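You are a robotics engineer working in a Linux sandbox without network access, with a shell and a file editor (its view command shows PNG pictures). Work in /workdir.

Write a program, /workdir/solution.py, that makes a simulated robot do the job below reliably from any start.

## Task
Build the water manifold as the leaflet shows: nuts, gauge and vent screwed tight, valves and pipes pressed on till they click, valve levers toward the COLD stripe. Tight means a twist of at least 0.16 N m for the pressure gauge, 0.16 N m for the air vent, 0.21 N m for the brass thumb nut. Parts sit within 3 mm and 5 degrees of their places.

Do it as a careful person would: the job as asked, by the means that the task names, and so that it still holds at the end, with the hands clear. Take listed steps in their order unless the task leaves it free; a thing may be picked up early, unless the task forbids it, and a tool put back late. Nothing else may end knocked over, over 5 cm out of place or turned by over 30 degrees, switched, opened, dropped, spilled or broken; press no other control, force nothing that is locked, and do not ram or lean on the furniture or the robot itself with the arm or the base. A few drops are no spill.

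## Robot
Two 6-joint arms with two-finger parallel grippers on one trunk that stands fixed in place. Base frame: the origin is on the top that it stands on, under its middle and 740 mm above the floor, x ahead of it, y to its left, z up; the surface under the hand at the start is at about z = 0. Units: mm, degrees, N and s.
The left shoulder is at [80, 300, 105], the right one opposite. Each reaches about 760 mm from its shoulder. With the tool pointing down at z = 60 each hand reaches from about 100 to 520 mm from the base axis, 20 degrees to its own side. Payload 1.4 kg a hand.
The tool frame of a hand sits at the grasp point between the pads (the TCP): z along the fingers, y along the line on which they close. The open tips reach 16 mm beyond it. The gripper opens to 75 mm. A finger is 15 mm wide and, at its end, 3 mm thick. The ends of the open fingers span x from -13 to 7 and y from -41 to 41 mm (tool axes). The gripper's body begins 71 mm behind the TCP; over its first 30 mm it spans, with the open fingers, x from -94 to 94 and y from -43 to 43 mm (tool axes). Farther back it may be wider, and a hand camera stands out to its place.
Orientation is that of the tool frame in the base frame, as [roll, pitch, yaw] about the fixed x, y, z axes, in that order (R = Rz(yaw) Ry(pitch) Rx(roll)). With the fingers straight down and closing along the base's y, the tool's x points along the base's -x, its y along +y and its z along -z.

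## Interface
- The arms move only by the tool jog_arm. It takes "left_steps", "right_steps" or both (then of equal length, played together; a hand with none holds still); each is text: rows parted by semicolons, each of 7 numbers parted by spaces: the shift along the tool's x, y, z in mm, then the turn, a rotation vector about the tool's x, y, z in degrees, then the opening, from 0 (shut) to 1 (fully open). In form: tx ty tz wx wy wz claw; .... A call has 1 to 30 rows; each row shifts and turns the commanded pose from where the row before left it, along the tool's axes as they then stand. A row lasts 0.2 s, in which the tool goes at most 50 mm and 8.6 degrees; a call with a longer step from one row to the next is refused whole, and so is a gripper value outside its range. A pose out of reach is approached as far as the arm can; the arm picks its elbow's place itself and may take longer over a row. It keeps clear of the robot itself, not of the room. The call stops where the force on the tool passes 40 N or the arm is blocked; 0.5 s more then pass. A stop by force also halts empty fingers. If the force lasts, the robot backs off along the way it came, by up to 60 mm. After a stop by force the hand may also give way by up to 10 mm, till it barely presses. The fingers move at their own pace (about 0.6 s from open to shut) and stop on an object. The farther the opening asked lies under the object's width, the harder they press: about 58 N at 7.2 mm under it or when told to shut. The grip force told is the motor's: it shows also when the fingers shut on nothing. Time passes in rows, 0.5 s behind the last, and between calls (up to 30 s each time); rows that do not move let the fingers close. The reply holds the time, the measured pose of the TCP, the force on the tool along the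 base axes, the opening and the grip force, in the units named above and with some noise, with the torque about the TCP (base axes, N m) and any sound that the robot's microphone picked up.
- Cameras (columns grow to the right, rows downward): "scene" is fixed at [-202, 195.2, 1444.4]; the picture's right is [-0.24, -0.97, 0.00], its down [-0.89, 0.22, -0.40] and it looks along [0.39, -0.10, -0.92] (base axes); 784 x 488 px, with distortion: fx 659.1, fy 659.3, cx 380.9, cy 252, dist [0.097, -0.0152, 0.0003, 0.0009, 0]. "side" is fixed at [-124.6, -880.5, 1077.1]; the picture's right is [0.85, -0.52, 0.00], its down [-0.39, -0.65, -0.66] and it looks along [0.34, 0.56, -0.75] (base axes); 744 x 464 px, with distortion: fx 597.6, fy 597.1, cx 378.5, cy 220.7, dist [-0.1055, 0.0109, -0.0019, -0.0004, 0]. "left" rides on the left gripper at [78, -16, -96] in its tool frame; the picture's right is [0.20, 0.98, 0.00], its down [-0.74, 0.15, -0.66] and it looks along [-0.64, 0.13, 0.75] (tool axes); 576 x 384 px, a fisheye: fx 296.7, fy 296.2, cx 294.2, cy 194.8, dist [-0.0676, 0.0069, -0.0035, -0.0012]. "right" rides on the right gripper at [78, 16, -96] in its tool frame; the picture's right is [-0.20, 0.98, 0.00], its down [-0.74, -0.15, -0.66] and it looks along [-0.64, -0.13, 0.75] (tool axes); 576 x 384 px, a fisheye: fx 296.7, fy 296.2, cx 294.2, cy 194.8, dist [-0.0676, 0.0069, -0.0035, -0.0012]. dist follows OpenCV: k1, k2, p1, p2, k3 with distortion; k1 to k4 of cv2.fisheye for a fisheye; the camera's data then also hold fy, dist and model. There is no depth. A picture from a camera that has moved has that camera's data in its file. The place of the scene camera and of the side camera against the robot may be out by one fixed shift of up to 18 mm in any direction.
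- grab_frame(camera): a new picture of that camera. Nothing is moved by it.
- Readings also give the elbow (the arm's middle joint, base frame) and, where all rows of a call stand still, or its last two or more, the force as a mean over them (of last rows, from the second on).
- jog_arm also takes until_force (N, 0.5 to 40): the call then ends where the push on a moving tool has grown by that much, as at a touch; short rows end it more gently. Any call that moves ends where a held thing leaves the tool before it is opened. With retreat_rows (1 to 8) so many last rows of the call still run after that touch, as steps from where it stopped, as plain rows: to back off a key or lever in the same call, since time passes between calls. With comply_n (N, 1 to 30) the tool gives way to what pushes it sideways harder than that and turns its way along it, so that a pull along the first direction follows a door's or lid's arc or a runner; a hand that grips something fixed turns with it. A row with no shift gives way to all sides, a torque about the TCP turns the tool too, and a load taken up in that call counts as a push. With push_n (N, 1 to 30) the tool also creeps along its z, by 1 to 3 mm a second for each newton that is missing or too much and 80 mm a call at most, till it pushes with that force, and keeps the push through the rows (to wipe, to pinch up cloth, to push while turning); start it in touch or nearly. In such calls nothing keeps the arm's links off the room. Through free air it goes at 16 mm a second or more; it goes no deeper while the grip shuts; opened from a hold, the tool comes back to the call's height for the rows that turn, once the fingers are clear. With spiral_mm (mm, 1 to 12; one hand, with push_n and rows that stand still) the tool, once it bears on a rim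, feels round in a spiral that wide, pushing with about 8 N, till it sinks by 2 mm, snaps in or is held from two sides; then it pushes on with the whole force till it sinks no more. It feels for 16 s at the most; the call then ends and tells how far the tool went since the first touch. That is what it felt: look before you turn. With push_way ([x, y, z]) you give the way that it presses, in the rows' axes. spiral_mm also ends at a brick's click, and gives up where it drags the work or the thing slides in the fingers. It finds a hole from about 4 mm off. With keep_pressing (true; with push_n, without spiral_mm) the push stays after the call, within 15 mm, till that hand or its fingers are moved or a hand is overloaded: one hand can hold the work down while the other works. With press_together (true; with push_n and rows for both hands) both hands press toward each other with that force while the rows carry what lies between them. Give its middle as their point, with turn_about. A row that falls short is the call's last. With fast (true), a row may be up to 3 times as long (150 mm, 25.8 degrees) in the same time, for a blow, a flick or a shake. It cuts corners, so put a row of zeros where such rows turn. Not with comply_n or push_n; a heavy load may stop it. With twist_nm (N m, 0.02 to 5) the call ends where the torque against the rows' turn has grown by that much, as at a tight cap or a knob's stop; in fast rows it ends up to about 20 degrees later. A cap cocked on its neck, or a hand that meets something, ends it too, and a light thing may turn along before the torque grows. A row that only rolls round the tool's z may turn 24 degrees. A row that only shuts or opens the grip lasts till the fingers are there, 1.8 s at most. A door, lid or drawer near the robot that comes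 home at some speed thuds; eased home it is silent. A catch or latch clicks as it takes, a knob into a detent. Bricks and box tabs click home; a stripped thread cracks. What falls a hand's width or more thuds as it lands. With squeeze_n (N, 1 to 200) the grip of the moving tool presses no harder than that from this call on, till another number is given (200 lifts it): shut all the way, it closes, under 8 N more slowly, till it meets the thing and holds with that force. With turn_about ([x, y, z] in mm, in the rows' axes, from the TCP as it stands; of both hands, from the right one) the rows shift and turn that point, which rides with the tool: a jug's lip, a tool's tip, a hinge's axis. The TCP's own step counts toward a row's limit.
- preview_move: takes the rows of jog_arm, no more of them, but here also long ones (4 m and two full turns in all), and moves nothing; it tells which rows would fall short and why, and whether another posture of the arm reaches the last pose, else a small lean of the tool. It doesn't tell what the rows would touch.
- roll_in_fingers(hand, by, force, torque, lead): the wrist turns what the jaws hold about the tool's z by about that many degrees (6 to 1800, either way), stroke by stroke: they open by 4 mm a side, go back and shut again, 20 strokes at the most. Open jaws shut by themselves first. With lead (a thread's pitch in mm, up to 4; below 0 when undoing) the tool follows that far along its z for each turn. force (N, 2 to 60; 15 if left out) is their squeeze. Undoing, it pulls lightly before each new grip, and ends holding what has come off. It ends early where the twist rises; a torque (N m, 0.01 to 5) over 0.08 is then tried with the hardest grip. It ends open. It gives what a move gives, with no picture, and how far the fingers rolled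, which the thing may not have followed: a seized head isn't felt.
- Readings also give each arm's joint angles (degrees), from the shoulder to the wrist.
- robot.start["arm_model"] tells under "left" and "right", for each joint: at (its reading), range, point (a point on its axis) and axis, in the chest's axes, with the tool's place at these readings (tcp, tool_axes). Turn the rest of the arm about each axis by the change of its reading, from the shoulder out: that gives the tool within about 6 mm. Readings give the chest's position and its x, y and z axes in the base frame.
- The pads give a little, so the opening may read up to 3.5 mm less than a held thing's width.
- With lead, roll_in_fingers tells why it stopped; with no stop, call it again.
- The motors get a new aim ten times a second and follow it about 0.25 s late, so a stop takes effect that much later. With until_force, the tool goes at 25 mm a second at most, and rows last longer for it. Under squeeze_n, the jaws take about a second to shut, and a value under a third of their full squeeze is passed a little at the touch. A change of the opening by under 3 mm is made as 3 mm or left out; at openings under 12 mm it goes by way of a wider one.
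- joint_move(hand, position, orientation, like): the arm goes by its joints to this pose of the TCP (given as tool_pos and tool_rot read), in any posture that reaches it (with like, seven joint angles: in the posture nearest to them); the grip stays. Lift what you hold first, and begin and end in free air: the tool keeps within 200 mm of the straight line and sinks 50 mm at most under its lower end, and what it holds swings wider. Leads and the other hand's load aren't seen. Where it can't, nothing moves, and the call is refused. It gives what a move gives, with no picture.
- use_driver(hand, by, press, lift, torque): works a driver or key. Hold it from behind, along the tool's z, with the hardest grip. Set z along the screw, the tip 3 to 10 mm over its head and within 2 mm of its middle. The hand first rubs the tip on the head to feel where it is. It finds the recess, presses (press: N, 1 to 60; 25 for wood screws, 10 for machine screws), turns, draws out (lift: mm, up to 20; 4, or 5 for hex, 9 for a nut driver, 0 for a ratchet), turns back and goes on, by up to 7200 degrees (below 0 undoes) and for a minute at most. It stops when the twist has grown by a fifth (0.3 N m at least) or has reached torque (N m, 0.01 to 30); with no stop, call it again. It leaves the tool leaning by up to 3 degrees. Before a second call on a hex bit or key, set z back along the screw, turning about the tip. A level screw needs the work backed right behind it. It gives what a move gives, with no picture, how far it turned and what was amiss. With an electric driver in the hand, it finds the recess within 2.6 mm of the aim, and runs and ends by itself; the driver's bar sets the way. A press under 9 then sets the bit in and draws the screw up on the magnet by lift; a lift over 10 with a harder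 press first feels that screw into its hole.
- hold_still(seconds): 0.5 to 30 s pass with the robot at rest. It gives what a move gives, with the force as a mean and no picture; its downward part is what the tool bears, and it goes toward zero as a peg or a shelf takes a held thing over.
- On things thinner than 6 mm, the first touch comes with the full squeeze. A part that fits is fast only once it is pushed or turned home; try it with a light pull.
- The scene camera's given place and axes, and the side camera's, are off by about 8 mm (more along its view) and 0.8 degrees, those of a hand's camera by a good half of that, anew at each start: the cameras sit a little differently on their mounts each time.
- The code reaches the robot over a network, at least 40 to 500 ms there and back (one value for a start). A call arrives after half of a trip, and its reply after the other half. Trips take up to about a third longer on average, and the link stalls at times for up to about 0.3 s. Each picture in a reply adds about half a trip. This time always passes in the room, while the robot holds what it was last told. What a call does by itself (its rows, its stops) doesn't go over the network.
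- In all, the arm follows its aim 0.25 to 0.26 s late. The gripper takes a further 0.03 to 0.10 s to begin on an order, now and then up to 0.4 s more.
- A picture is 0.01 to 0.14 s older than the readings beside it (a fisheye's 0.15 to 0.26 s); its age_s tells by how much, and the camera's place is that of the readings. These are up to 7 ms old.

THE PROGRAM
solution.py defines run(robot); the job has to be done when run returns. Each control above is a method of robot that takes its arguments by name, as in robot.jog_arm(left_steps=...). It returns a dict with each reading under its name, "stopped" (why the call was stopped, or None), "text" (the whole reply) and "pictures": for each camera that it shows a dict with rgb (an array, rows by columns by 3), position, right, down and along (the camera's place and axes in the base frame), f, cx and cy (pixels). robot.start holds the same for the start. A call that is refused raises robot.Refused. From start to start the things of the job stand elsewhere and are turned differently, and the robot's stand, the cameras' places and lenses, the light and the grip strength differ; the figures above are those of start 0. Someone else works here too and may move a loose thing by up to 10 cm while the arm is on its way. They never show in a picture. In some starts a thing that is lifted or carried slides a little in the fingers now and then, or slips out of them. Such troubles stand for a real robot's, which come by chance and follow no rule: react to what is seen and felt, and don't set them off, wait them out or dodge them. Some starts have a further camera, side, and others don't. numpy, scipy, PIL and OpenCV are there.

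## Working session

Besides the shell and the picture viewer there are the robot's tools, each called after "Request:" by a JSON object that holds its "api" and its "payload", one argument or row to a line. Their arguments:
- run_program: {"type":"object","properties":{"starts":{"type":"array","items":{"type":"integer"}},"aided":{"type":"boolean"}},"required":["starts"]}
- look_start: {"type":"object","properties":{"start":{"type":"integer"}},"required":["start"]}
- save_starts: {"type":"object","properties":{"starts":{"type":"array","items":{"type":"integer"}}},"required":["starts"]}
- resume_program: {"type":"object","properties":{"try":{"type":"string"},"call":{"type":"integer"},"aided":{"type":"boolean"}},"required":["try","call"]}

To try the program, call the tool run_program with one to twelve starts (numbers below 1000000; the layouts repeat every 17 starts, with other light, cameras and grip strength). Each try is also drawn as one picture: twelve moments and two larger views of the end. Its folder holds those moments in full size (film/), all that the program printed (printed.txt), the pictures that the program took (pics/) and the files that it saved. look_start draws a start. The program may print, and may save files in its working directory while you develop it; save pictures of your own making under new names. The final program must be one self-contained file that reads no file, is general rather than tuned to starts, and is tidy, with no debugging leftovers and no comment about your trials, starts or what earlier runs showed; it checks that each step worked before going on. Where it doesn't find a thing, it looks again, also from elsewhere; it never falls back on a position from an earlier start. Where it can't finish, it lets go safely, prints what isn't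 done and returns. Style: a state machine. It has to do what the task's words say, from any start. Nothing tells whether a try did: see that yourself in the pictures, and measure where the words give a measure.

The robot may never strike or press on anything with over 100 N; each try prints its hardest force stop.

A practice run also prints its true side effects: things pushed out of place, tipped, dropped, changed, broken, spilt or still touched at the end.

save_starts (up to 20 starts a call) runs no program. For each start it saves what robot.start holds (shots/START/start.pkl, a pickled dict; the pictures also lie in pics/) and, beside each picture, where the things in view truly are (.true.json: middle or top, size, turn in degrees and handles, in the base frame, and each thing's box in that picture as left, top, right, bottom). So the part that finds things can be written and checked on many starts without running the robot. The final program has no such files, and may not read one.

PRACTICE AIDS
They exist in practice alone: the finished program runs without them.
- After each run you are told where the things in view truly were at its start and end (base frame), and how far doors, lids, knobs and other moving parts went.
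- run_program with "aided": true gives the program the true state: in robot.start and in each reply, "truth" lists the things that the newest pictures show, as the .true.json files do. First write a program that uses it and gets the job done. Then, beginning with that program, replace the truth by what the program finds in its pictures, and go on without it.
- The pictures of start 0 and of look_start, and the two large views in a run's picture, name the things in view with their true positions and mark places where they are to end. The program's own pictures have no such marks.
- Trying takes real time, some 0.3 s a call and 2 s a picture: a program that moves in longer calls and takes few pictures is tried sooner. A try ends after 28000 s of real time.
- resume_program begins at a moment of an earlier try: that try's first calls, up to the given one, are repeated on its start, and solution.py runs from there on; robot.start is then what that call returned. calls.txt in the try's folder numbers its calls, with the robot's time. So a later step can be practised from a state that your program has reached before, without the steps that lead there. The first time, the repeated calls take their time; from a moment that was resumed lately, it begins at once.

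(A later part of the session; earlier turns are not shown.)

Request:
{"api": "run_program", "payload": {
  "starts": [205,206,207,209,210,211,212,213,214,215,218,220],
  "aided": false
}}

```text
start 205: the program ran to its end; ended at 1946 s after 988 calls; force stops 0; side effects: none; picture: runs/019_start205/film.png
truly, at the start (base frame, mm): manifold backplate middle [301.0, 95.0, 34.0], turned -89.0 degrees; red banded manifold bar middle [435.0, 344.0, 27.0], turned -1.0 degrees; blue banded manifold bar middle [462.0, 414.0, 27.0], turned 0.0 degrees; clamp bar middle [422.0, 560.0, 17.0], turned 136.0 degrees; clamp bar middle [481.0, 234.0, 6.0], turned 163.0 degrees; brass thumb nut middle [301.0, 599.0, 7.0], turned -146.0 degrees; brass thumb nut middle [653.0, 512.0, 7.0], turned 95.0 degrees; pressure gauge middle [191.0, -301.0, 18.0], turned 116.0 degrees; air vent middle [485.0, -205.0, 23.0], turned 152.0 degrees; red shutoff valve middle [205.0, -146.0, 11.0], turned -115.0 degrees; red shutoff valve middle [138.0, 111.0, 11.0], turned 69.0 degrees; red shutoff valve middle [578.0, -236.0, 11.0], turned -101.0 degrees; blue shutoff valve middle [471.0, 63.0, 11.0], turned -53.0 degrees; blue shutoff valve middle [478.0, -73.0, 11.0], turned -90.0 degrees; blue shutoff valve middle [504.0, -4.0, 11.0], turned 95.0 degrees; red pipe tail middle [439.0, -145.0, 48.0], turned -90.0 degrees
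truly, at the end (base frame, mm): manifold backplate middle [300.0, 95.0, 34.0], turned -89.0 degrees; red banded manifold bar middle [338.0, 87.0, 41.0], turned -89.0 degrees; blue banded manifold bar middle [263.0, 85.0, 41.0], turned -89.0 degrees; clamp bar middle [302.0, -33.0, 48.0], turned 91.0 degrees; clamp bar middle [298.0, 223.0, 48.0], turned -90.0 degrees; brass thumb nut middle [298.0, 223.0, 61.0], turned -46.0 degrees; brass thumb nut middle [303.0, -33.0, 61.0], turned -165.0 degrees; pressure gauge middle [264.0, 10.0, 66.0], turned -19.0 degrees; air vent middle [340.0, 12.0, 76.0], turned 56.0 degrees; red shutoff valve middle [331.0, 124.0, 76.0], turned -87.0 degrees; red shutoff valve middle [330.0, 180.0, 76.0], turned -89.0 degrees; red shutoff valve middle [332.0, 68.0, 76.0], turned -88.0 degrees; blue shutoff valve middle [255.0, 178.0, 76.0], turned -88.0 degrees; blue shutoff valve middle [256.0, 122.0, 76.0], turned -89.0 degrees; blue shutoff valve middle [257.0, 66.0, 76.0], turned -88.0 degrees; red pipe tail middle [338.0, 68.0, 123.0], turned -58.0 degrees

start 206: the program ran to its end; ended at 1771 s after 921 calls; force stops 0; side effects: none; picture: runs/019_start206/film.png
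truly, at the start (base frame, mm): manifold backplate middle [325.0, 50.0, 34.0], turned -90.0 degrees; red banded manifold bar middle [423.0, 296.0, 27.0], turned 0.0 degrees; blue banded manifold bar middle [445.0, 362.0, 27.0], turned -3.0 degrees; clamp bar middle [289.0, 609.0, 18.0], turned 88.0 degrees; clamp bar middle [173.0, 212.0, 6.0], turned -37.0 degrees; brass thumb nut middle [265.0, 616.0, 7.0], turned -153.0 degrees; brass thumb nut middle [466.0, 453.0, 7.0], turned -94.0 degrees; pressure gauge middle [260.0, -171.0, 18.0], turned -128.0 degrees; air vent middle [511.0, -207.0, 17.0], turned -11.0 degrees; red shutoff valve middle [131.0, 41.0, 11.0], turned -1.0 degrees; red shutoff valve middle [453.0, 73.0, 11.0], turned -141.0 degrees; red shutoff valve middle [306.0, -302.0, 11.0], turned 119.0 degrees; blue shutoff valve middle [505.0, -90.0, 11.0], turned -131.0 degrees; blue shutoff valve middle [331.0, -448.0, 11.0], turned 23.0 degrees; blue shutoff valve middle [152.0, -291.0, 11.0], turned 126.0 degrees; red pipe tail middle [439.0, -195.0, 48.0], turned -90.0 degrees
truly, at the end (base frame, mm): manifold backplate middle [326.0, 50.0, 34.0], turned -90.0 degrees; red banded manifold bar middle [363.0, 40.0, 41.0], turned -90.0 degrees; blue banded manifold bar middle [289.0, 40.0, 41.0], turned -90.0 degrees; clamp bar middle [326.0, -78.0, 48.0], turned 89.0 degrees; clamp bar middle [327.0, 178.0, 48.0], turned 89.0 degrees; brass thumb nut middle [325.0, -78.0, 61.0], turned 139.0 degrees; brass thumb nut middle [326.0, 178.0, 61.0], turned 48.0 degrees; pressure gauge middle [288.0, -35.0, 66.0], turned 58.0 degrees; air vent middle [363.0, -35.0, 76.0], turned 1.0 degrees; red shutoff valve middle [357.0, 77.0, 76.0], turned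 -89.0 degrees; red shutoff valve middle [357.0, 21.0, 76.0], turned -91.0 degrees; red shutoff valve middle [357.0, 133.0, 76.0], turned -90.0 degrees; blue shutoff valve middle [282.0, 22.0, 76.0], turned -91.0 degrees; blue shutoff valve middle [283.0, 77.0, 76.0], turned -90.0 degrees; blue shutoff valve middle [283.0, 133.0, 76.0], turned -90.0 degrees; red pipe tail middle [363.0, 21.0, 123.0], turned -61.0 degrees

start 207: the program ran to its end; ended at 2301 s after 1085 calls; force stops 0; side effects: none; picture: runs/019_start207/film.png
truly, at the start (base frame, mm): manifold backplate middle [320.0, -328.0, 34.0], turned 179.0 degrees; red banded manifold bar middle [196.0, -129.0, 27.0], turned 167.0 degrees; blue banded manifold bar middle [311.0, -22.0, 27.0], turned 6.0 degrees; clamp bar middle [402.0, 208.0, 16.0], turned -102.0 degrees; clamp bar middle [519.0, 133.0, 6.0], turned 157.0 degrees; brass thumb nut middle [218.0, 91.0, 7.0], turned -115.0 degrees; brass thumb nut middle [367.0, 225.0, 7.0], turned 18.0 degrees; pressure gauge middle [462.0, -632.0, 26.0], turned -174.0 degrees; air vent middle [371.0, -466.0, 15.0], turned -74.0 degrees; red shutoff valve middle [415.0, -813.0, 11.0], turned 123.0 degrees; red shutoff valve middle [215.0, -478.0, 11.0], turned -24.0 degrees; red shutoff valve middle [560.0, -777.0, 11.0], turned -41.0 degrees; blue shutoff valve middle [188.0, -772.0, 11.0], turned -172.0 degrees; blue shutoff valve middle [173.0, -648.0, 11.0], turned -114.0 degrees; blue shutoff valve middle [601.0, -537.0, 11.0], turned 84.0 degrees; red pipe tail middle [418.0, -543.0, 48.0], turned -91.0 degrees
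truly, at the end (base frame, mm): manifold backplate middle [320.0, -328.0, 34.0], turned 179.0 degrees; red banded manifold bar middle [310.0, -365.0, 41.0], turned 179.0 degrees; blue banded manifold bar middle [311.0, -291.0, 41.0], turned 179.0 degrees; clamp bar middle [449.0, -330.0, 48.0], turned -1.0 degrees; clamp bar middle [192.0, -325.0, 48.0], turned -1.0 degrees; brass thumb nut middle [448.0, -330.0, 61.0], turned 8.0 degrees; brass thumb nut middle [192.0, -326.0, 61.0], turned -40.0 degrees; pressure gauge middle [236.0, -290.0, 66.0], turned 160.0 degrees; air vent middle [235.0, -364.0, 76.0], turned -29.0 degrees; red shutoff valve middle [311.0, -416.0, 26.0], turned -162.0 degrees; red shutoff valve middle [403.0, -361.0, 76.0], turned 180.0 degrees; red shutoff valve middle [291.0, -359.0, 76.0], turned 180.0 degrees; blue shutoff valve middle [188.0, -772.0, 11.0], turned -172.0 degrees; blue shutoff valve middle [173.0, -648.0, 11.0], turned -114.0 degrees; blue shutoff valve middle [601.0, -537.0, 11.0], turned 84.0 degrees; red pipe tail middle [418.0, -541.0, 48.0], turned -92.0 degrees

start 209: the program ran to its end; ended at 1888 s after 846 calls; force stops 1, the hardest at 41 N; side effects: none; picture: runs/019_start209/film.png
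truly, at the start (base frame, mm): manifold backplate middle [380.0, 117.0, 34.0], turned -66.0 degrees; red banded manifold bar middle [357.0, 349.0, 27.0], turned -1.0 degrees; blue banded manifold bar middle [399.0, 405.0, 27.0], turned 0.0 degrees; clamp bar middle [547.0, 468.0, 6.0], turned -65.0 degrees; clamp bar middle [102.0, 528.0, 6.0], turned -178.0 degrees; brass thumb nut middle [393.0, 588.0, 7.0], turned 146.0 degrees; brass thumb nut middle [209.0, 298.0, 7.0], turned -93.0 degrees; pressure gauge middle [552.0, -159.0, 18.0], turned -39.0 degrees; air vent middle [513.0, -289.0, 15.0], turned 38.0 degrees; red shutoff valve middle [629.0, -230.0, 11.0], turned -20.0 degrees; red shutoff valve middle [396.0, -402.0, 11.0], turned 81.0 degrees; red shutoff valve middle [312.0, -396.0, 11.0], turned 36.0 degrees; blue shutoff valve middle [319.0, -116.0, 11.0], turned -122.0 degrees; blue shutoff valve middle [285.0, -294.0, 11.0], turned -120.0 degrees; blue shutoff valve middle [282.0, -195.0, 11.0], turned 136.0 degrees; red pipe tail middle [439.0, -145.0, 48.0], turned -90.0 degrees
truly, at the end (base frame, mm): manifold backplate middle [380.0, 117.0, 34.0], turned -66.0 degrees; red banded manifold bar middle [418.0, 124.0, 41.0], turned -66.0 degrees; blue banded manifold bar middle [350.0, 94.0, 41.0], turned -66.0 degrees; clamp bar middle [328.0, 234.0, 48.0], turned -67.0 degrees; clamp bar middle [433.0, 1.0, 48.0], turned -67.0 degrees; brass thumb nut middle [328.0, 234.0, 61.0], turned -86.0 degrees; brass thumb nut middle [432.0, 0.0, 61.0], turned 166.0 degrees; pressure gauge middle [381.0, 25.0, 66.0], turned 86.0 degrees; air vent middle [449.0, 56.0, 76.0], turned -148.0 degrees; red shutoff valve middle [397.0, 156.0, 76.0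], turned -66.0 degrees; red shutoff valve middle [374.0, 207.0, 76.0], turned -66.0 degrees; red shutoff valve middle [420.0, 104.0, 76.0], turned -65.0 degrees; blue shutoff valve middle [329.0, 125.0, 76.0], turned -65.0 degrees; blue shutoff valve middle [352.0, 74.0, 76.0], turned -65.0 degrees; blue shutoff valve middle [306.0, 176.0, 76.0], turned -68.0 degrees; red pipe tail middle [403.0, 158.0, 123.0], turned -66.0 degrees

start 210: the program ran to its end; ended at 2358 s after 1100 calls; force stops 1, the hardest at 40 N; side effects: none; picture: runs/019_start210/film.png
truly, at the start (base frame, mm): manifold backplate middle [325.0, 100.0, 34.0], turned -90.0 degrees; red banded manifold bar middle [448.0, 356.0, 27.0], turned 0.0 degrees; blue banded manifold bar middle [396.0, 412.0, 27.0], turned 1.0 degrees; clamp bar middle [464.0, 471.0, 6.0], turned 92.0 degrees; clamp bar middle [311.0, 577.0, 19.0], turned 175.0 degrees; brass thumb nut middle [626.0, 410.0, 7.0], turned 73.0 degrees; brass thumb nut middle [381.0, 610.0, 7.0], turned -17.0 degrees; pressure gauge middle [529.0, -200.0, 18.0], turned -145.0 degrees; air vent middle [478.0, -272.0, 23.0], turned -164.0 degrees; red shutoff valve middle [607.0, -270.0, 11.0], turned 157.0 degrees; red shutoff valve middle [283.0, -231.0, 11.0], turned -149.0 degrees; red shutoff valve middle [168.0, 128.0, 11.0], turned 70.0 degrees; blue shutoff valve middle [543.0, -277.0, 11.0], turned -12.0 degrees; blue shutoff valve middle [472.0, -76.0, 11.0], turned -82.0 degrees; blue shutoff valve middle [158.0, -118.0, 11.0], turned 86.0 degrees; red pipe tail middle [439.0, -145.0, 48.0], turned -90.0 degrees
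truly, at the end (base frame, mm): manifold backplate middle [326.0, 100.0, 34.0], turned -90.0 degrees; red banded manifold bar middle [363.0, 91.0, 41.0], turned -90.0 degrees; blue banded manifold bar middle [289.0, 91.0, 41.0], turned -90.0 degrees; clamp bar middle [325.0, -28.0, 48.0], turned 89.0 degrees; clamp bar middle [325.0, 228.0, 48.0], turned 89.0 degrees; brass thumb nut middle [325.0, -28.0, 61.0], turned -162.0 degrees; brass thumb nut middle [326.0, 228.0, 61.0], turned -64.0 degrees; pressure gauge middle [288.0, 16.0, 66.0], turned -50.0 degrees; air vent middle [363.0, 16.0, 76.0], turned 75.0 degrees; red shutoff valve middle [357.0, 72.0, 76.0], turned -90.0 degrees; red shutoff valve middle [357.0, 128.0, 76.0], turned -90.0 degrees; red shutoff valve middle [357.0, 184.0, 76.0], turned -90.0 degrees; blue shutoff valve middle [283.0, 129.0, 76.0], turned -91.0 degrees; blue shutoff valve middle [282.0, 72.0, 76.0], turned -89.0 degrees; blue shutoff valve middle [283.0, 184.0, 76.0], turned -88.0 degrees; red pipe tail middle [363.0, 72.0, 123.0], turned -56.0 degrees

start 211: the program ran to its end; ended at 1834 s after 925 calls; force stops 0; side effects: none; picture: runs/019_start211/film.png
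truly, at the start (base frame, mm): manifold backplate middle [335.0, -190.0, 34.0], turned -177.0 degrees; red banded manifold bar middle [261.0, 136.0, 27.0], turned 176.0 degrees; blue banded manifold bar middle [358.0, 209.0, 27.0], turned 1.0 degrees; clamp bar middle [399.0, 390.0, 6.0], turned 89.0 degrees; clamp bar middle [214.0, 274.0, 15.0], turned 67.0 degrees; brass thumb nut middle [429.0, 310.0, 7.0], turned 66.0 degrees; brass thumb nut middle [227.0, 50.0, 7.0], turned 173.0 degrees; pressure gauge middle [532.0, -364.0, 18.0], turned 24.0 degrees; air vent middle [473.0, -629.0, 15.0], turned -41.0 degrees; red shutoff valve middle [396.0, -676.0, 11.0], turned -172.0 degrees; red shutoff valve middle [656.0, -555.0, 11.0], turned 127.0 degrees; red shutoff valve middle [281.0, -579.0, 11.0], turned -176.0 degrees; blue shutoff valve middle [203.0, -34.0, 11.0], turned -142.0 degrees; blue shutoff valve middle [206.0, -432.0, 11.0], turned -19.0 degrees; blue shutoff valve middle [609.0, -365.0, 11.0], turned 48.0 degrees; red pipe tail middle [419.0, -355.0, 48.0], turned -87.0 degrees
truly, at the end (base frame, mm): manifold backplate middle [335.0, -190.0, 34.0], turned -177.0 degrees; red banded manifold bar middle [327.0, -227.0, 41.0], turned -177.0 degrees; blue banded manifold bar middle [324.0, -153.0, 41.0], turned -177.0 degrees; clamp bar middle [206.0, -197.0, 48.0], turned 3.0 degrees; clamp bar middle [463.0, -182.0, 48.0], turned 3.0 degrees; brass thumb nut middle [207.0, -197.0, 61.0], turned -3.0 degrees; brass thumb nut middle [462.0, -183.0, 61.0], turned 150.0 degrees; pressure gauge middle [249.0, -157.0, 66.0], turned -82.0 degrees; air vent middle [252.0, -232.0, 76.0], turned -39.0 degrees; red shutoff valve middle [363.0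, -219.0, 76.0], turned -176.0 degrees; red shutoff valve middle [307.0, -222.0, 76.0], turned -176.0 degrees; red shutoff valve middle [419.0, -216.0, 76.0], turned -176.0 degrees; blue shutoff valve middle [360.0, -145.0, 76.0], turned -176.0 degrees; blue shutoff valve middle [417.0, -142.0, 76.0], turned -177.0 degrees; blue shutoff valve middle [305.0, -148.0, 76.0], turned -176.0 degrees; red pipe tail middle [420.0, -222.0, 123.0], turned -57.0 degrees

start 212: the program ran to its end; ended at 1796 s after 1118 calls; force stops 0; side effects: none; picture: runs/019_start212/film.png
truly, at the start (base frame, mm): manifold backplate middle [165.0, 30.0, 34.0], turned 92.0 degrees; red banded manifold bar middle [293.0, 245.0, 27.0], turned 175.0 degrees; blue banded manifold bar middle [399.0, 305.0, 27.0], turned 0.0 degrees; clamp bar middle [397.0, 497.0, 6.0], turned -92.0 degrees; clamp bar middle [451.0, 410.0, 11.0], turned 176.0 degrees; brass thumb nut middle [119.0, 397.0, 7.0], turned 58.0 degrees; brass thumb nut middle [481.0, 404.0, 7.0], turned -69.0 degrees; pressure gauge middle [544.0, -365.0, 18.0], turned 145.0 degrees; air vent middle [335.0, -427.0, 15.0], turned -39.0 degrees; red shutoff valve middle [295.0, -227.0, 11.0], turned 33.0 degrees; red shutoff valve middle [230.0, -424.0, 11.0], turned -119.0 degrees; red shutoff valve middle [207.0, -333.0, 11.0], turned 127.0 degrees; blue shutoff valve middle [584.0, -244.0, 11.0], turned 117.0 degrees; blue shutoff valve middle [393.0, -124.0, 11.0], turned 69.0 degrees; blue shutoff valve middle [632.0, -347.0, 11.0], turned 14.0 degrees; red pipe tail middle [439.0, -245.0, 48.0], turned -90.0 degrees
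truly, at the end (base frame, mm): manifold backplate middle [165.0, 29.0, 34.0], turned 92.0 degrees; red banded manifold bar middle [127.0, 36.0, 41.0], turned 92.0 degrees; blue banded manifold bar middle [202.0, 39.0, 41.0], turned 92.0 degrees; clamp bar middle [160.0, 158.0, 48.0], turned -88.0 degrees; clamp bar middle [169.0, -99.0, 48.0], turned 92.0 degrees; brass thumb nut middle [170.0, -98.0, 61.0], turned 102.0 degrees; brass thumb nut middle [161.0, 157.0, 61.0], turned -154.0 degrees; pressure gauge middle [200.0, 114.0, 66.0], turned 42.0 degrees; air vent middle [125.0, 111.0, 76.0], turned 85.0 degrees; red shutoff valve middle [135.0, -1.0, 76.0], turned 91.0 degrees; red shutoff valve middle [133.0, 56.0, 76.0], turned 93.0 degrees; red shutoff valve middle [137.0, -57.0, 76.0], turned 91.0 degrees; blue shutoff valve middle [210.0, 2.0, 76.0], turned 91.0 degrees; blue shutoff valve middle [212.0, -54.0, 76.0], turned 91.0 degrees; blue shutoff valve middle [208.0, 58.0, 76.0], turned 92.0 degrees; red pipe tail middle [127.0, 55.0, 123.0], turned -28.0 degrees

start 213: the program ran to its end; ended at 1965 s after 1033 calls; force stops 0; side effects: none; picture: runs/019_start213/film.png
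truly, at the start (base frame, mm): manifold backplate middle [272.0, 107.0, 34.0], turned 88.0 degrees; red banded manifold bar middle [165.0, 604.0, 27.0], turned 178.0 degrees; blue banded manifold bar middle [291.0, 347.0, 27.0], turned 8.0 degrees; clamp bar middle [296.0, 495.0, 22.0], turned -106.0 degrees; clamp bar middle [475.0, 528.0, 11.0], turned 90.0 degrees; brass thumb nut middle [439.0, 561.0, 7.0], turned 39.0 degrees; brass thumb nut middle [393.0, 416.0, 7.0], turned -86.0 degrees; pressure gauge middle [634.0, -102.0, 18.0], turned 161.0 degrees; air vent middle [105.0, -173.0, 15.0], turned -162.0 degrees; red shutoff valve middle [575.0, -217.0, 11.0], turned 64.0 degrees; red shutoff valve middle [166.0, -186.0, 11.0], turned -109.0 degrees; red shutoff valve middle [407.0, 156.0, 11.0], turned -160.0 degrees; blue shutoff valve middle [425.0, 1.0, 11.0], turned 176.0 degrees; blue shutoff valve middle [445.0, -75.0, 11.0], turned -70.0 degrees; blue shutoff valve middle [192.0, -285.0, 11.0], turned -105.0 degrees; red pipe tail middle [439.0, -145.0, 48.0], turned -90.0 degrees
truly, at the end (base frame, mm): manifold backplate middle [273.0, 106.0, 34.0], turned 88.0 degrees; red banded manifold bar middle [236.0, 115.0, 41.0], turned 88.0 degrees; blue banded manifold bar middle [311.0, 112.0, 41.0], turned 88.0 degrees; clamp bar middle [277.0, 234.0, 48.0], turned -92.0 degrees; clamp bar middle [268.0, -22.0, 48.0], turned -93.0 degrees; brass thumb nut middle [269.0, -22.0, 61.0], turned -55.0 degrees; brass thumb nut middle [278.0, 234.0, 61.0], turned 65.0 degrees; pressure gauge middle [314.0, 187.0, 66.0], turned 90.0 degrees; air vent middle [239.0, 190.0, 76.0], turned -32.0 degrees; red shutoff valve middle [239.0, 22.0, 76.0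], turned 88.0 degrees; red shutoff valve middle [243.0, 134.0, 76.0], turned 88.0 degrees; red shutoff valve middle [241.0, 78.0, 76.0], turned 89.0 degrees; blue shutoff valve middle [313.0, 19.0, 76.0], turned 88.0 degrees; blue shutoff valve middle [316.0, 75.0, 76.0], turned 89.0 degrees; blue shutoff valve middle [318.0, 131.0, 76.0], turned 88.0 degrees; red pipe tail middle [233.0, 22.0, 123.0], turned -49.0 degrees

start 214: the program ran to its end; ended at 2096 s after 1054 calls; force stops 0; side effects: none; picture: runs/019_start214/film.png
truly, at the start (base frame, mm): manifold backplate middle [278.0, 193.0, 34.0], turned 111.0 degrees; red banded manifold bar middle [463.0, 449.0, 27.0], turned 0.0 degrees; blue banded manifold bar middle [348.0, 515.0, 27.0], turned -3.0 degrees; clamp bar middle [500.0, 625.0, 6.0], turned 91.0 degrees; clamp bar middle [208.0, 704.0, 15.0], turned -103.0 degrees; brass thumb nut middle [236.0, 730.0, 7.0], turned 124.0 degrees; brass thumb nut middle [476.0, 365.0, 7.0], turned -15.0 degrees; pressure gauge middle [561.0, -106.0, 18.0], turned 44.0 degrees; air vent middle [472.0, 62.0, 15.0], turned -63.0 degrees; red shutoff valve middle [481.0, 195.0, 11.0], turned 5.0 degrees; red shutoff valve middle [296.0, -83.0, 11.0], turned -146.0 degrees; red shutoff valve middle [536.0, -180.0, 11.0], turned 161.0 degrees; blue shutoff valve middle [301.0, -313.0, 11.0], turned 101.0 degrees; blue shutoff valve middle [55.0, -144.0, 11.0], turned -49.0 degrees; blue shutoff valve middle [217.0, -254.0, 11.0], turned -7.0 degrees; red pipe tail middle [439.0, -45.0, 48.0], turned -90.0 degrees
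truly, at the end (base frame, mm): manifold backplate middle [279.0, 193.0, 34.0], turned 111.0 degrees; red banded manifold bar middle [241.0, 187.0, 41.0], turned 110.0 degrees; blue banded manifold bar middle [311.0, 214.0, 41.0], turned 111.0 degrees; clamp bar middle [323.0, 72.0, 48.0], turned 110.0 degrees; clamp bar middle [233.0, 313.0, 48.0], turned -70.0 degrees; brass thumb nut middle [324.0, 73.0, 61.0], turned -139.0 degrees; brass thumb nut middle [234.0, 313.0, 61.0], turned -175.0 degrees; pressure gauge middle [285.0, 284.0, 66.0], turned -33.0 degrees; air vent middle [215.0, 258.0, 76.0], turned 127.0 degrees; red shutoff valve middle [260.0, 155.0, 76.0], turned 108.0 degrees; red shutoff valve middle [240.0, 207.0, 76.0], turned 110.0 degrees; red shutoff valve middle [279.0, 103.0, 76.0], turned 111.0 degrees; blue shutoff valve middle [350.0, 129.0, 76.0], turned 110.0 degrees; blue shutoff valve middle [310.0, 234.0, 76.0], turned 111.0 degrees; blue shutoff valve middle [330.0, 182.0, 76.0], turned 111.0 degrees; red pipe tail middle [273.0, 101.0, 123.0], turned -84.0 degrees

start 215: the program ran to its end; ended at 2171 s after 1115 calls; force stops 0; side effects: none; picture: runs/019_start215/film.png
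truly, at the start (base frame, mm): manifold backplate middle [353.0, 177.0, 34.0], turned -16.0 degrees; red banded manifold bar middle [454.0, 351.0, 27.0], turned 2.0 degrees; blue banded manifold bar middle [448.0, 415.0, 27.0], turned 3.0 degrees; clamp bar middle [292.0, 579.0, 6.0], turned 108.0 degrees; clamp bar middle [580.0, 515.0, 6.0], turned -26.0 degrees; brass thumb nut middle [616.0, 480.0, 7.0], turned -6.0 degrees; brass thumb nut middle [465.0, 548.0, 7.0], turned -178.0 degrees; pressure gauge middle [496.0, -66.0, 18.0], turned -90.0 degrees; air vent middle [510.0, -232.0, 16.0], turned 78.0 degrees; red shutoff valve middle [173.0, -141.0, 11.0], turned 93.0 degrees; red shutoff valve middle [538.0, -317.0, 11.0], turned 130.0 degrees; red shutoff valve middle [250.0, -223.0, 11.0], turned 64.0 degrees; blue shutoff valve middle [269.0, -35.0, 11.0], turned 57.0 degrees; blue shutoff valve middle [389.0, -52.0, 11.0], turned -112.0 degrees; blue shutoff valve middle [267.0, -146.0, 11.0], turned 147.0 degrees; red pipe tail middle [439.0, -145.0, 48.0], turned -90.0 degrees
truly, at the end (base frame, mm): manifold backplate middle [353.0, 177.0, 34.0], turned -16.0 degrees; red banded manifold bar middle [373.0, 210.0, 41.0], turned -16.0 degrees; blue banded manifold bar middle [352.0, 138.0, 41.0], turned -16.0 degrees; clamp bar middle [477.0, 140.0, 48.0], turned 164.0 degrees; clamp bar middle [230.0, 213.0, 48.0], turned 164.0 degrees; brass thumb nut middle [230.0, 212.0, 61.0], turned -160.0 degrees; brass thumb nut middle [476.0, 141.0, 61.0], turned 155.0 degrees; pressure gauge middle [424.0, 117.0, 66.0], turned -169.0 degrees; air vent middle [445.0, 189.0, 76.0], turned -113.0 degrees; red shutoff valve middle [389.0, 199.0, 76.0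], turned -17.0 degrees; red shutoff valve middle [282.0, 230.0, 76.0], turned -16.0 degrees; red shutoff valve middle [336.0, 215.0, 76.0], turned -17.0 degrees; blue shutoff valve middle [315.0, 142.0, 76.0], turned -16.0 degrees; blue shutoff valve middle [261.0, 157.0, 76.0], turned -18.0 degrees; blue shutoff valve middle [369.0, 126.0, 76.0], turned -15.0 degrees; red pipe tail middle [284.0, 236.0, 123.0], turned -28.0 degrees

start 218: the program ran to its end; ended at 1998 s after 948 calls; force stops 0; side effects: none; picture: runs/019_start218/film.png
truly, at the start (base frame, mm): manifold backplate middle [298.0, -16.0, 34.0], turned 2.0 degrees; red banded manifold bar middle [327.0, 134.0, 27.0], turned 172.0 degrees; blue banded manifold bar middle [385.0, 212.0, 27.0], turned 0.0 degrees; clamp bar middle [272.0, 404.0, 6.0], turned 48.0 degrees; clamp bar middle [478.0, 384.0, 18.0], turned 109.0 degrees; brass thumb nut middle [678.0, 146.0, 7.0], turned 107.0 degrees; brass thumb nut middle [453.0, 377.0, 7.0], turned -4.0 degrees; pressure gauge middle [510.0, -458.0, 18.0], turned 108.0 degrees; air vent middle [470.0, -600.0, 15.0], turned -118.0 degrees; red shutoff valve middle [210.0, -314.0, 11.0], turned 25.0 degrees; red shutoff valve middle [229.0, -625.0, 11.0], turned -155.0 degrees; red shutoff valve middle [626.0, -496.0, 11.0], turned -150.0 degrees; blue shutoff valve middle [74.0, -486.0, 11.0], turned 99.0 degrees; blue shutoff valve middle [200.0, -203.0, 11.0], turned -37.0 degrees; blue shutoff valve middle [135.0, -361.0, 11.0], turned 175.0 degrees; red pipe tail middle [373.0, -242.0, 48.0], turned -81.0 degrees
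truly, at the end (base frame, mm): manifold backplate middle [297.0, -17.0, 34.0], turned 2.0 degrees; red banded manifold bar middle [305.0, 21.0, 41.0], turned 2.0 degrees; blue banded manifold bar middle [306.0, -54.0, 41.0], turned 2.0 degrees; clamp bar middle [425.0, -13.0, 48.0], turned 1.0 degrees; clamp bar middle [168.0, -22.0, 48.0], turned 2.0 degrees; brass thumb nut middle [425.0, -13.0, 61.0], turned 109.0 degrees; brass thumb nut middle [169.0, -21.0, 61.0], turned -82.0 degrees; pressure gauge middle [381.0, -51.0, 66.0], turned 180.0 degrees; air vent middle [380.0, 23.0, 76.0], turned 6.0 degrees; red shutoff valve middle [324.0, 15.0, 76.0], turned 2.0 degrees; red shutoff valve middle [268.0, 13.0, 76.0], turned 0.0 degrees; red shutoff valve middle [212.0, 12.0, 76.0], turned 1.0 degrees; blue shutoff valve middle [269.0, -62.0, 76.0], turned 2.0 degrees; blue shutoff valve middle [325.0, -60.0, 76.0], turned 4.0 degrees; blue shutoff valve middle [213.0, -64.0, 76.0], turned 2.0 degrees; red pipe tail middle [324.0, 21.0, 123.0], turned -42.0 degrees

start 220: the program ran to its end; ended at 2263 s after 993 calls; force stops 0; side effects: none; picture: runs/019_start220/film.png
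truly, at the start (base frame, mm): manifold backplate middle [298.0, 33.0, 34.0], turned -92.0 degrees; red banded manifold bar middle [399.0, 235.0, 27.0], turned 0.0 degrees; blue banded manifold bar middle [303.0, 313.0, 27.0], turned -178.0 degrees; clamp bar middle [466.0, 470.0, 6.0], turned 18.0 degrees; clamp bar middle [308.0, 508.0, 6.0], turned -132.0 degrees; brass thumb nut middle [581.0, 419.0, 7.0], turned 15.0 degrees; brass thumb nut middle [318.0, 558.0, 7.0], turned -62.0 degrees; pressure gauge middle [564.0, -458.0, 26.0], turned -91.0 degrees; air vent middle [388.0, -228.0, 15.0], turned -46.0 degrees; red shutoff valve middle [267.0, -410.0, 11.0], turned -178.0 degrees; red shutoff valve middle [448.0, -31.0, 11.0], turned -162.0 degrees; red shutoff valve middle [167.0, -400.0, 11.0], turned 73.0 degrees; blue shutoff valve middle [305.0, -252.0, 11.0], turned -165.0 degrees; blue shutoff valve middle [504.0, -166.0, 11.0], turned 65.0 degrees; blue shutoff valve middle [119.0, 13.0, 11.0], turned 144.0 degrees; red pipe tail middle [481.0, -269.0, 48.0], turned -76.0 degrees
truly, at the end (base frame, mm): manifold backplate middle [298.0, 33.0, 34.0], turned -92.0 degrees; red banded manifold bar middle [335.0, 22.0, 41.0], turned -92.0 degrees; blue banded manifold bar middle [260.0, 25.0, 41.0], turned -92.0 degrees; clamp bar middle [302.0, 161.0, 48.0], turned 87.0 degrees; clamp bar middle [292.0, -95.0, 48.0], turned 88.0 degrees; brass thumb nut middle [293.0, -95.0, 61.0], turned 5.0 degrees; brass thumb nut middle [303.0, 161.0, 61.0], turned 56.0 degrees; pressure gauge middle [257.0, -50.0, 66.0], turned -140.0 degrees; air vent middle [332.0, -53.0, 76.0], turned -31.0 degrees; red shutoff valve middle [330.0, 59.0, 76.0], turned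 -92.0 degrees; red shutoff valve middle [328.0, 3.0, 76.0], turned -92.0 degrees; red shutoff valve middle [332.0, 117.0, 76.0], turned -113.0 degrees; blue shutoff valve middle [258.0, 118.0, 76.0], turned -91.0 degrees; blue shutoff valve middle [253.0, 6.0, 76.0], turned -92.0 degrees; blue shutoff valve middle [255.0, 62.0, 76.0], turned -93.0 degrees; red pipe tail middle [338.0, 115.0, 123.0], turned -18.0 degrees
```

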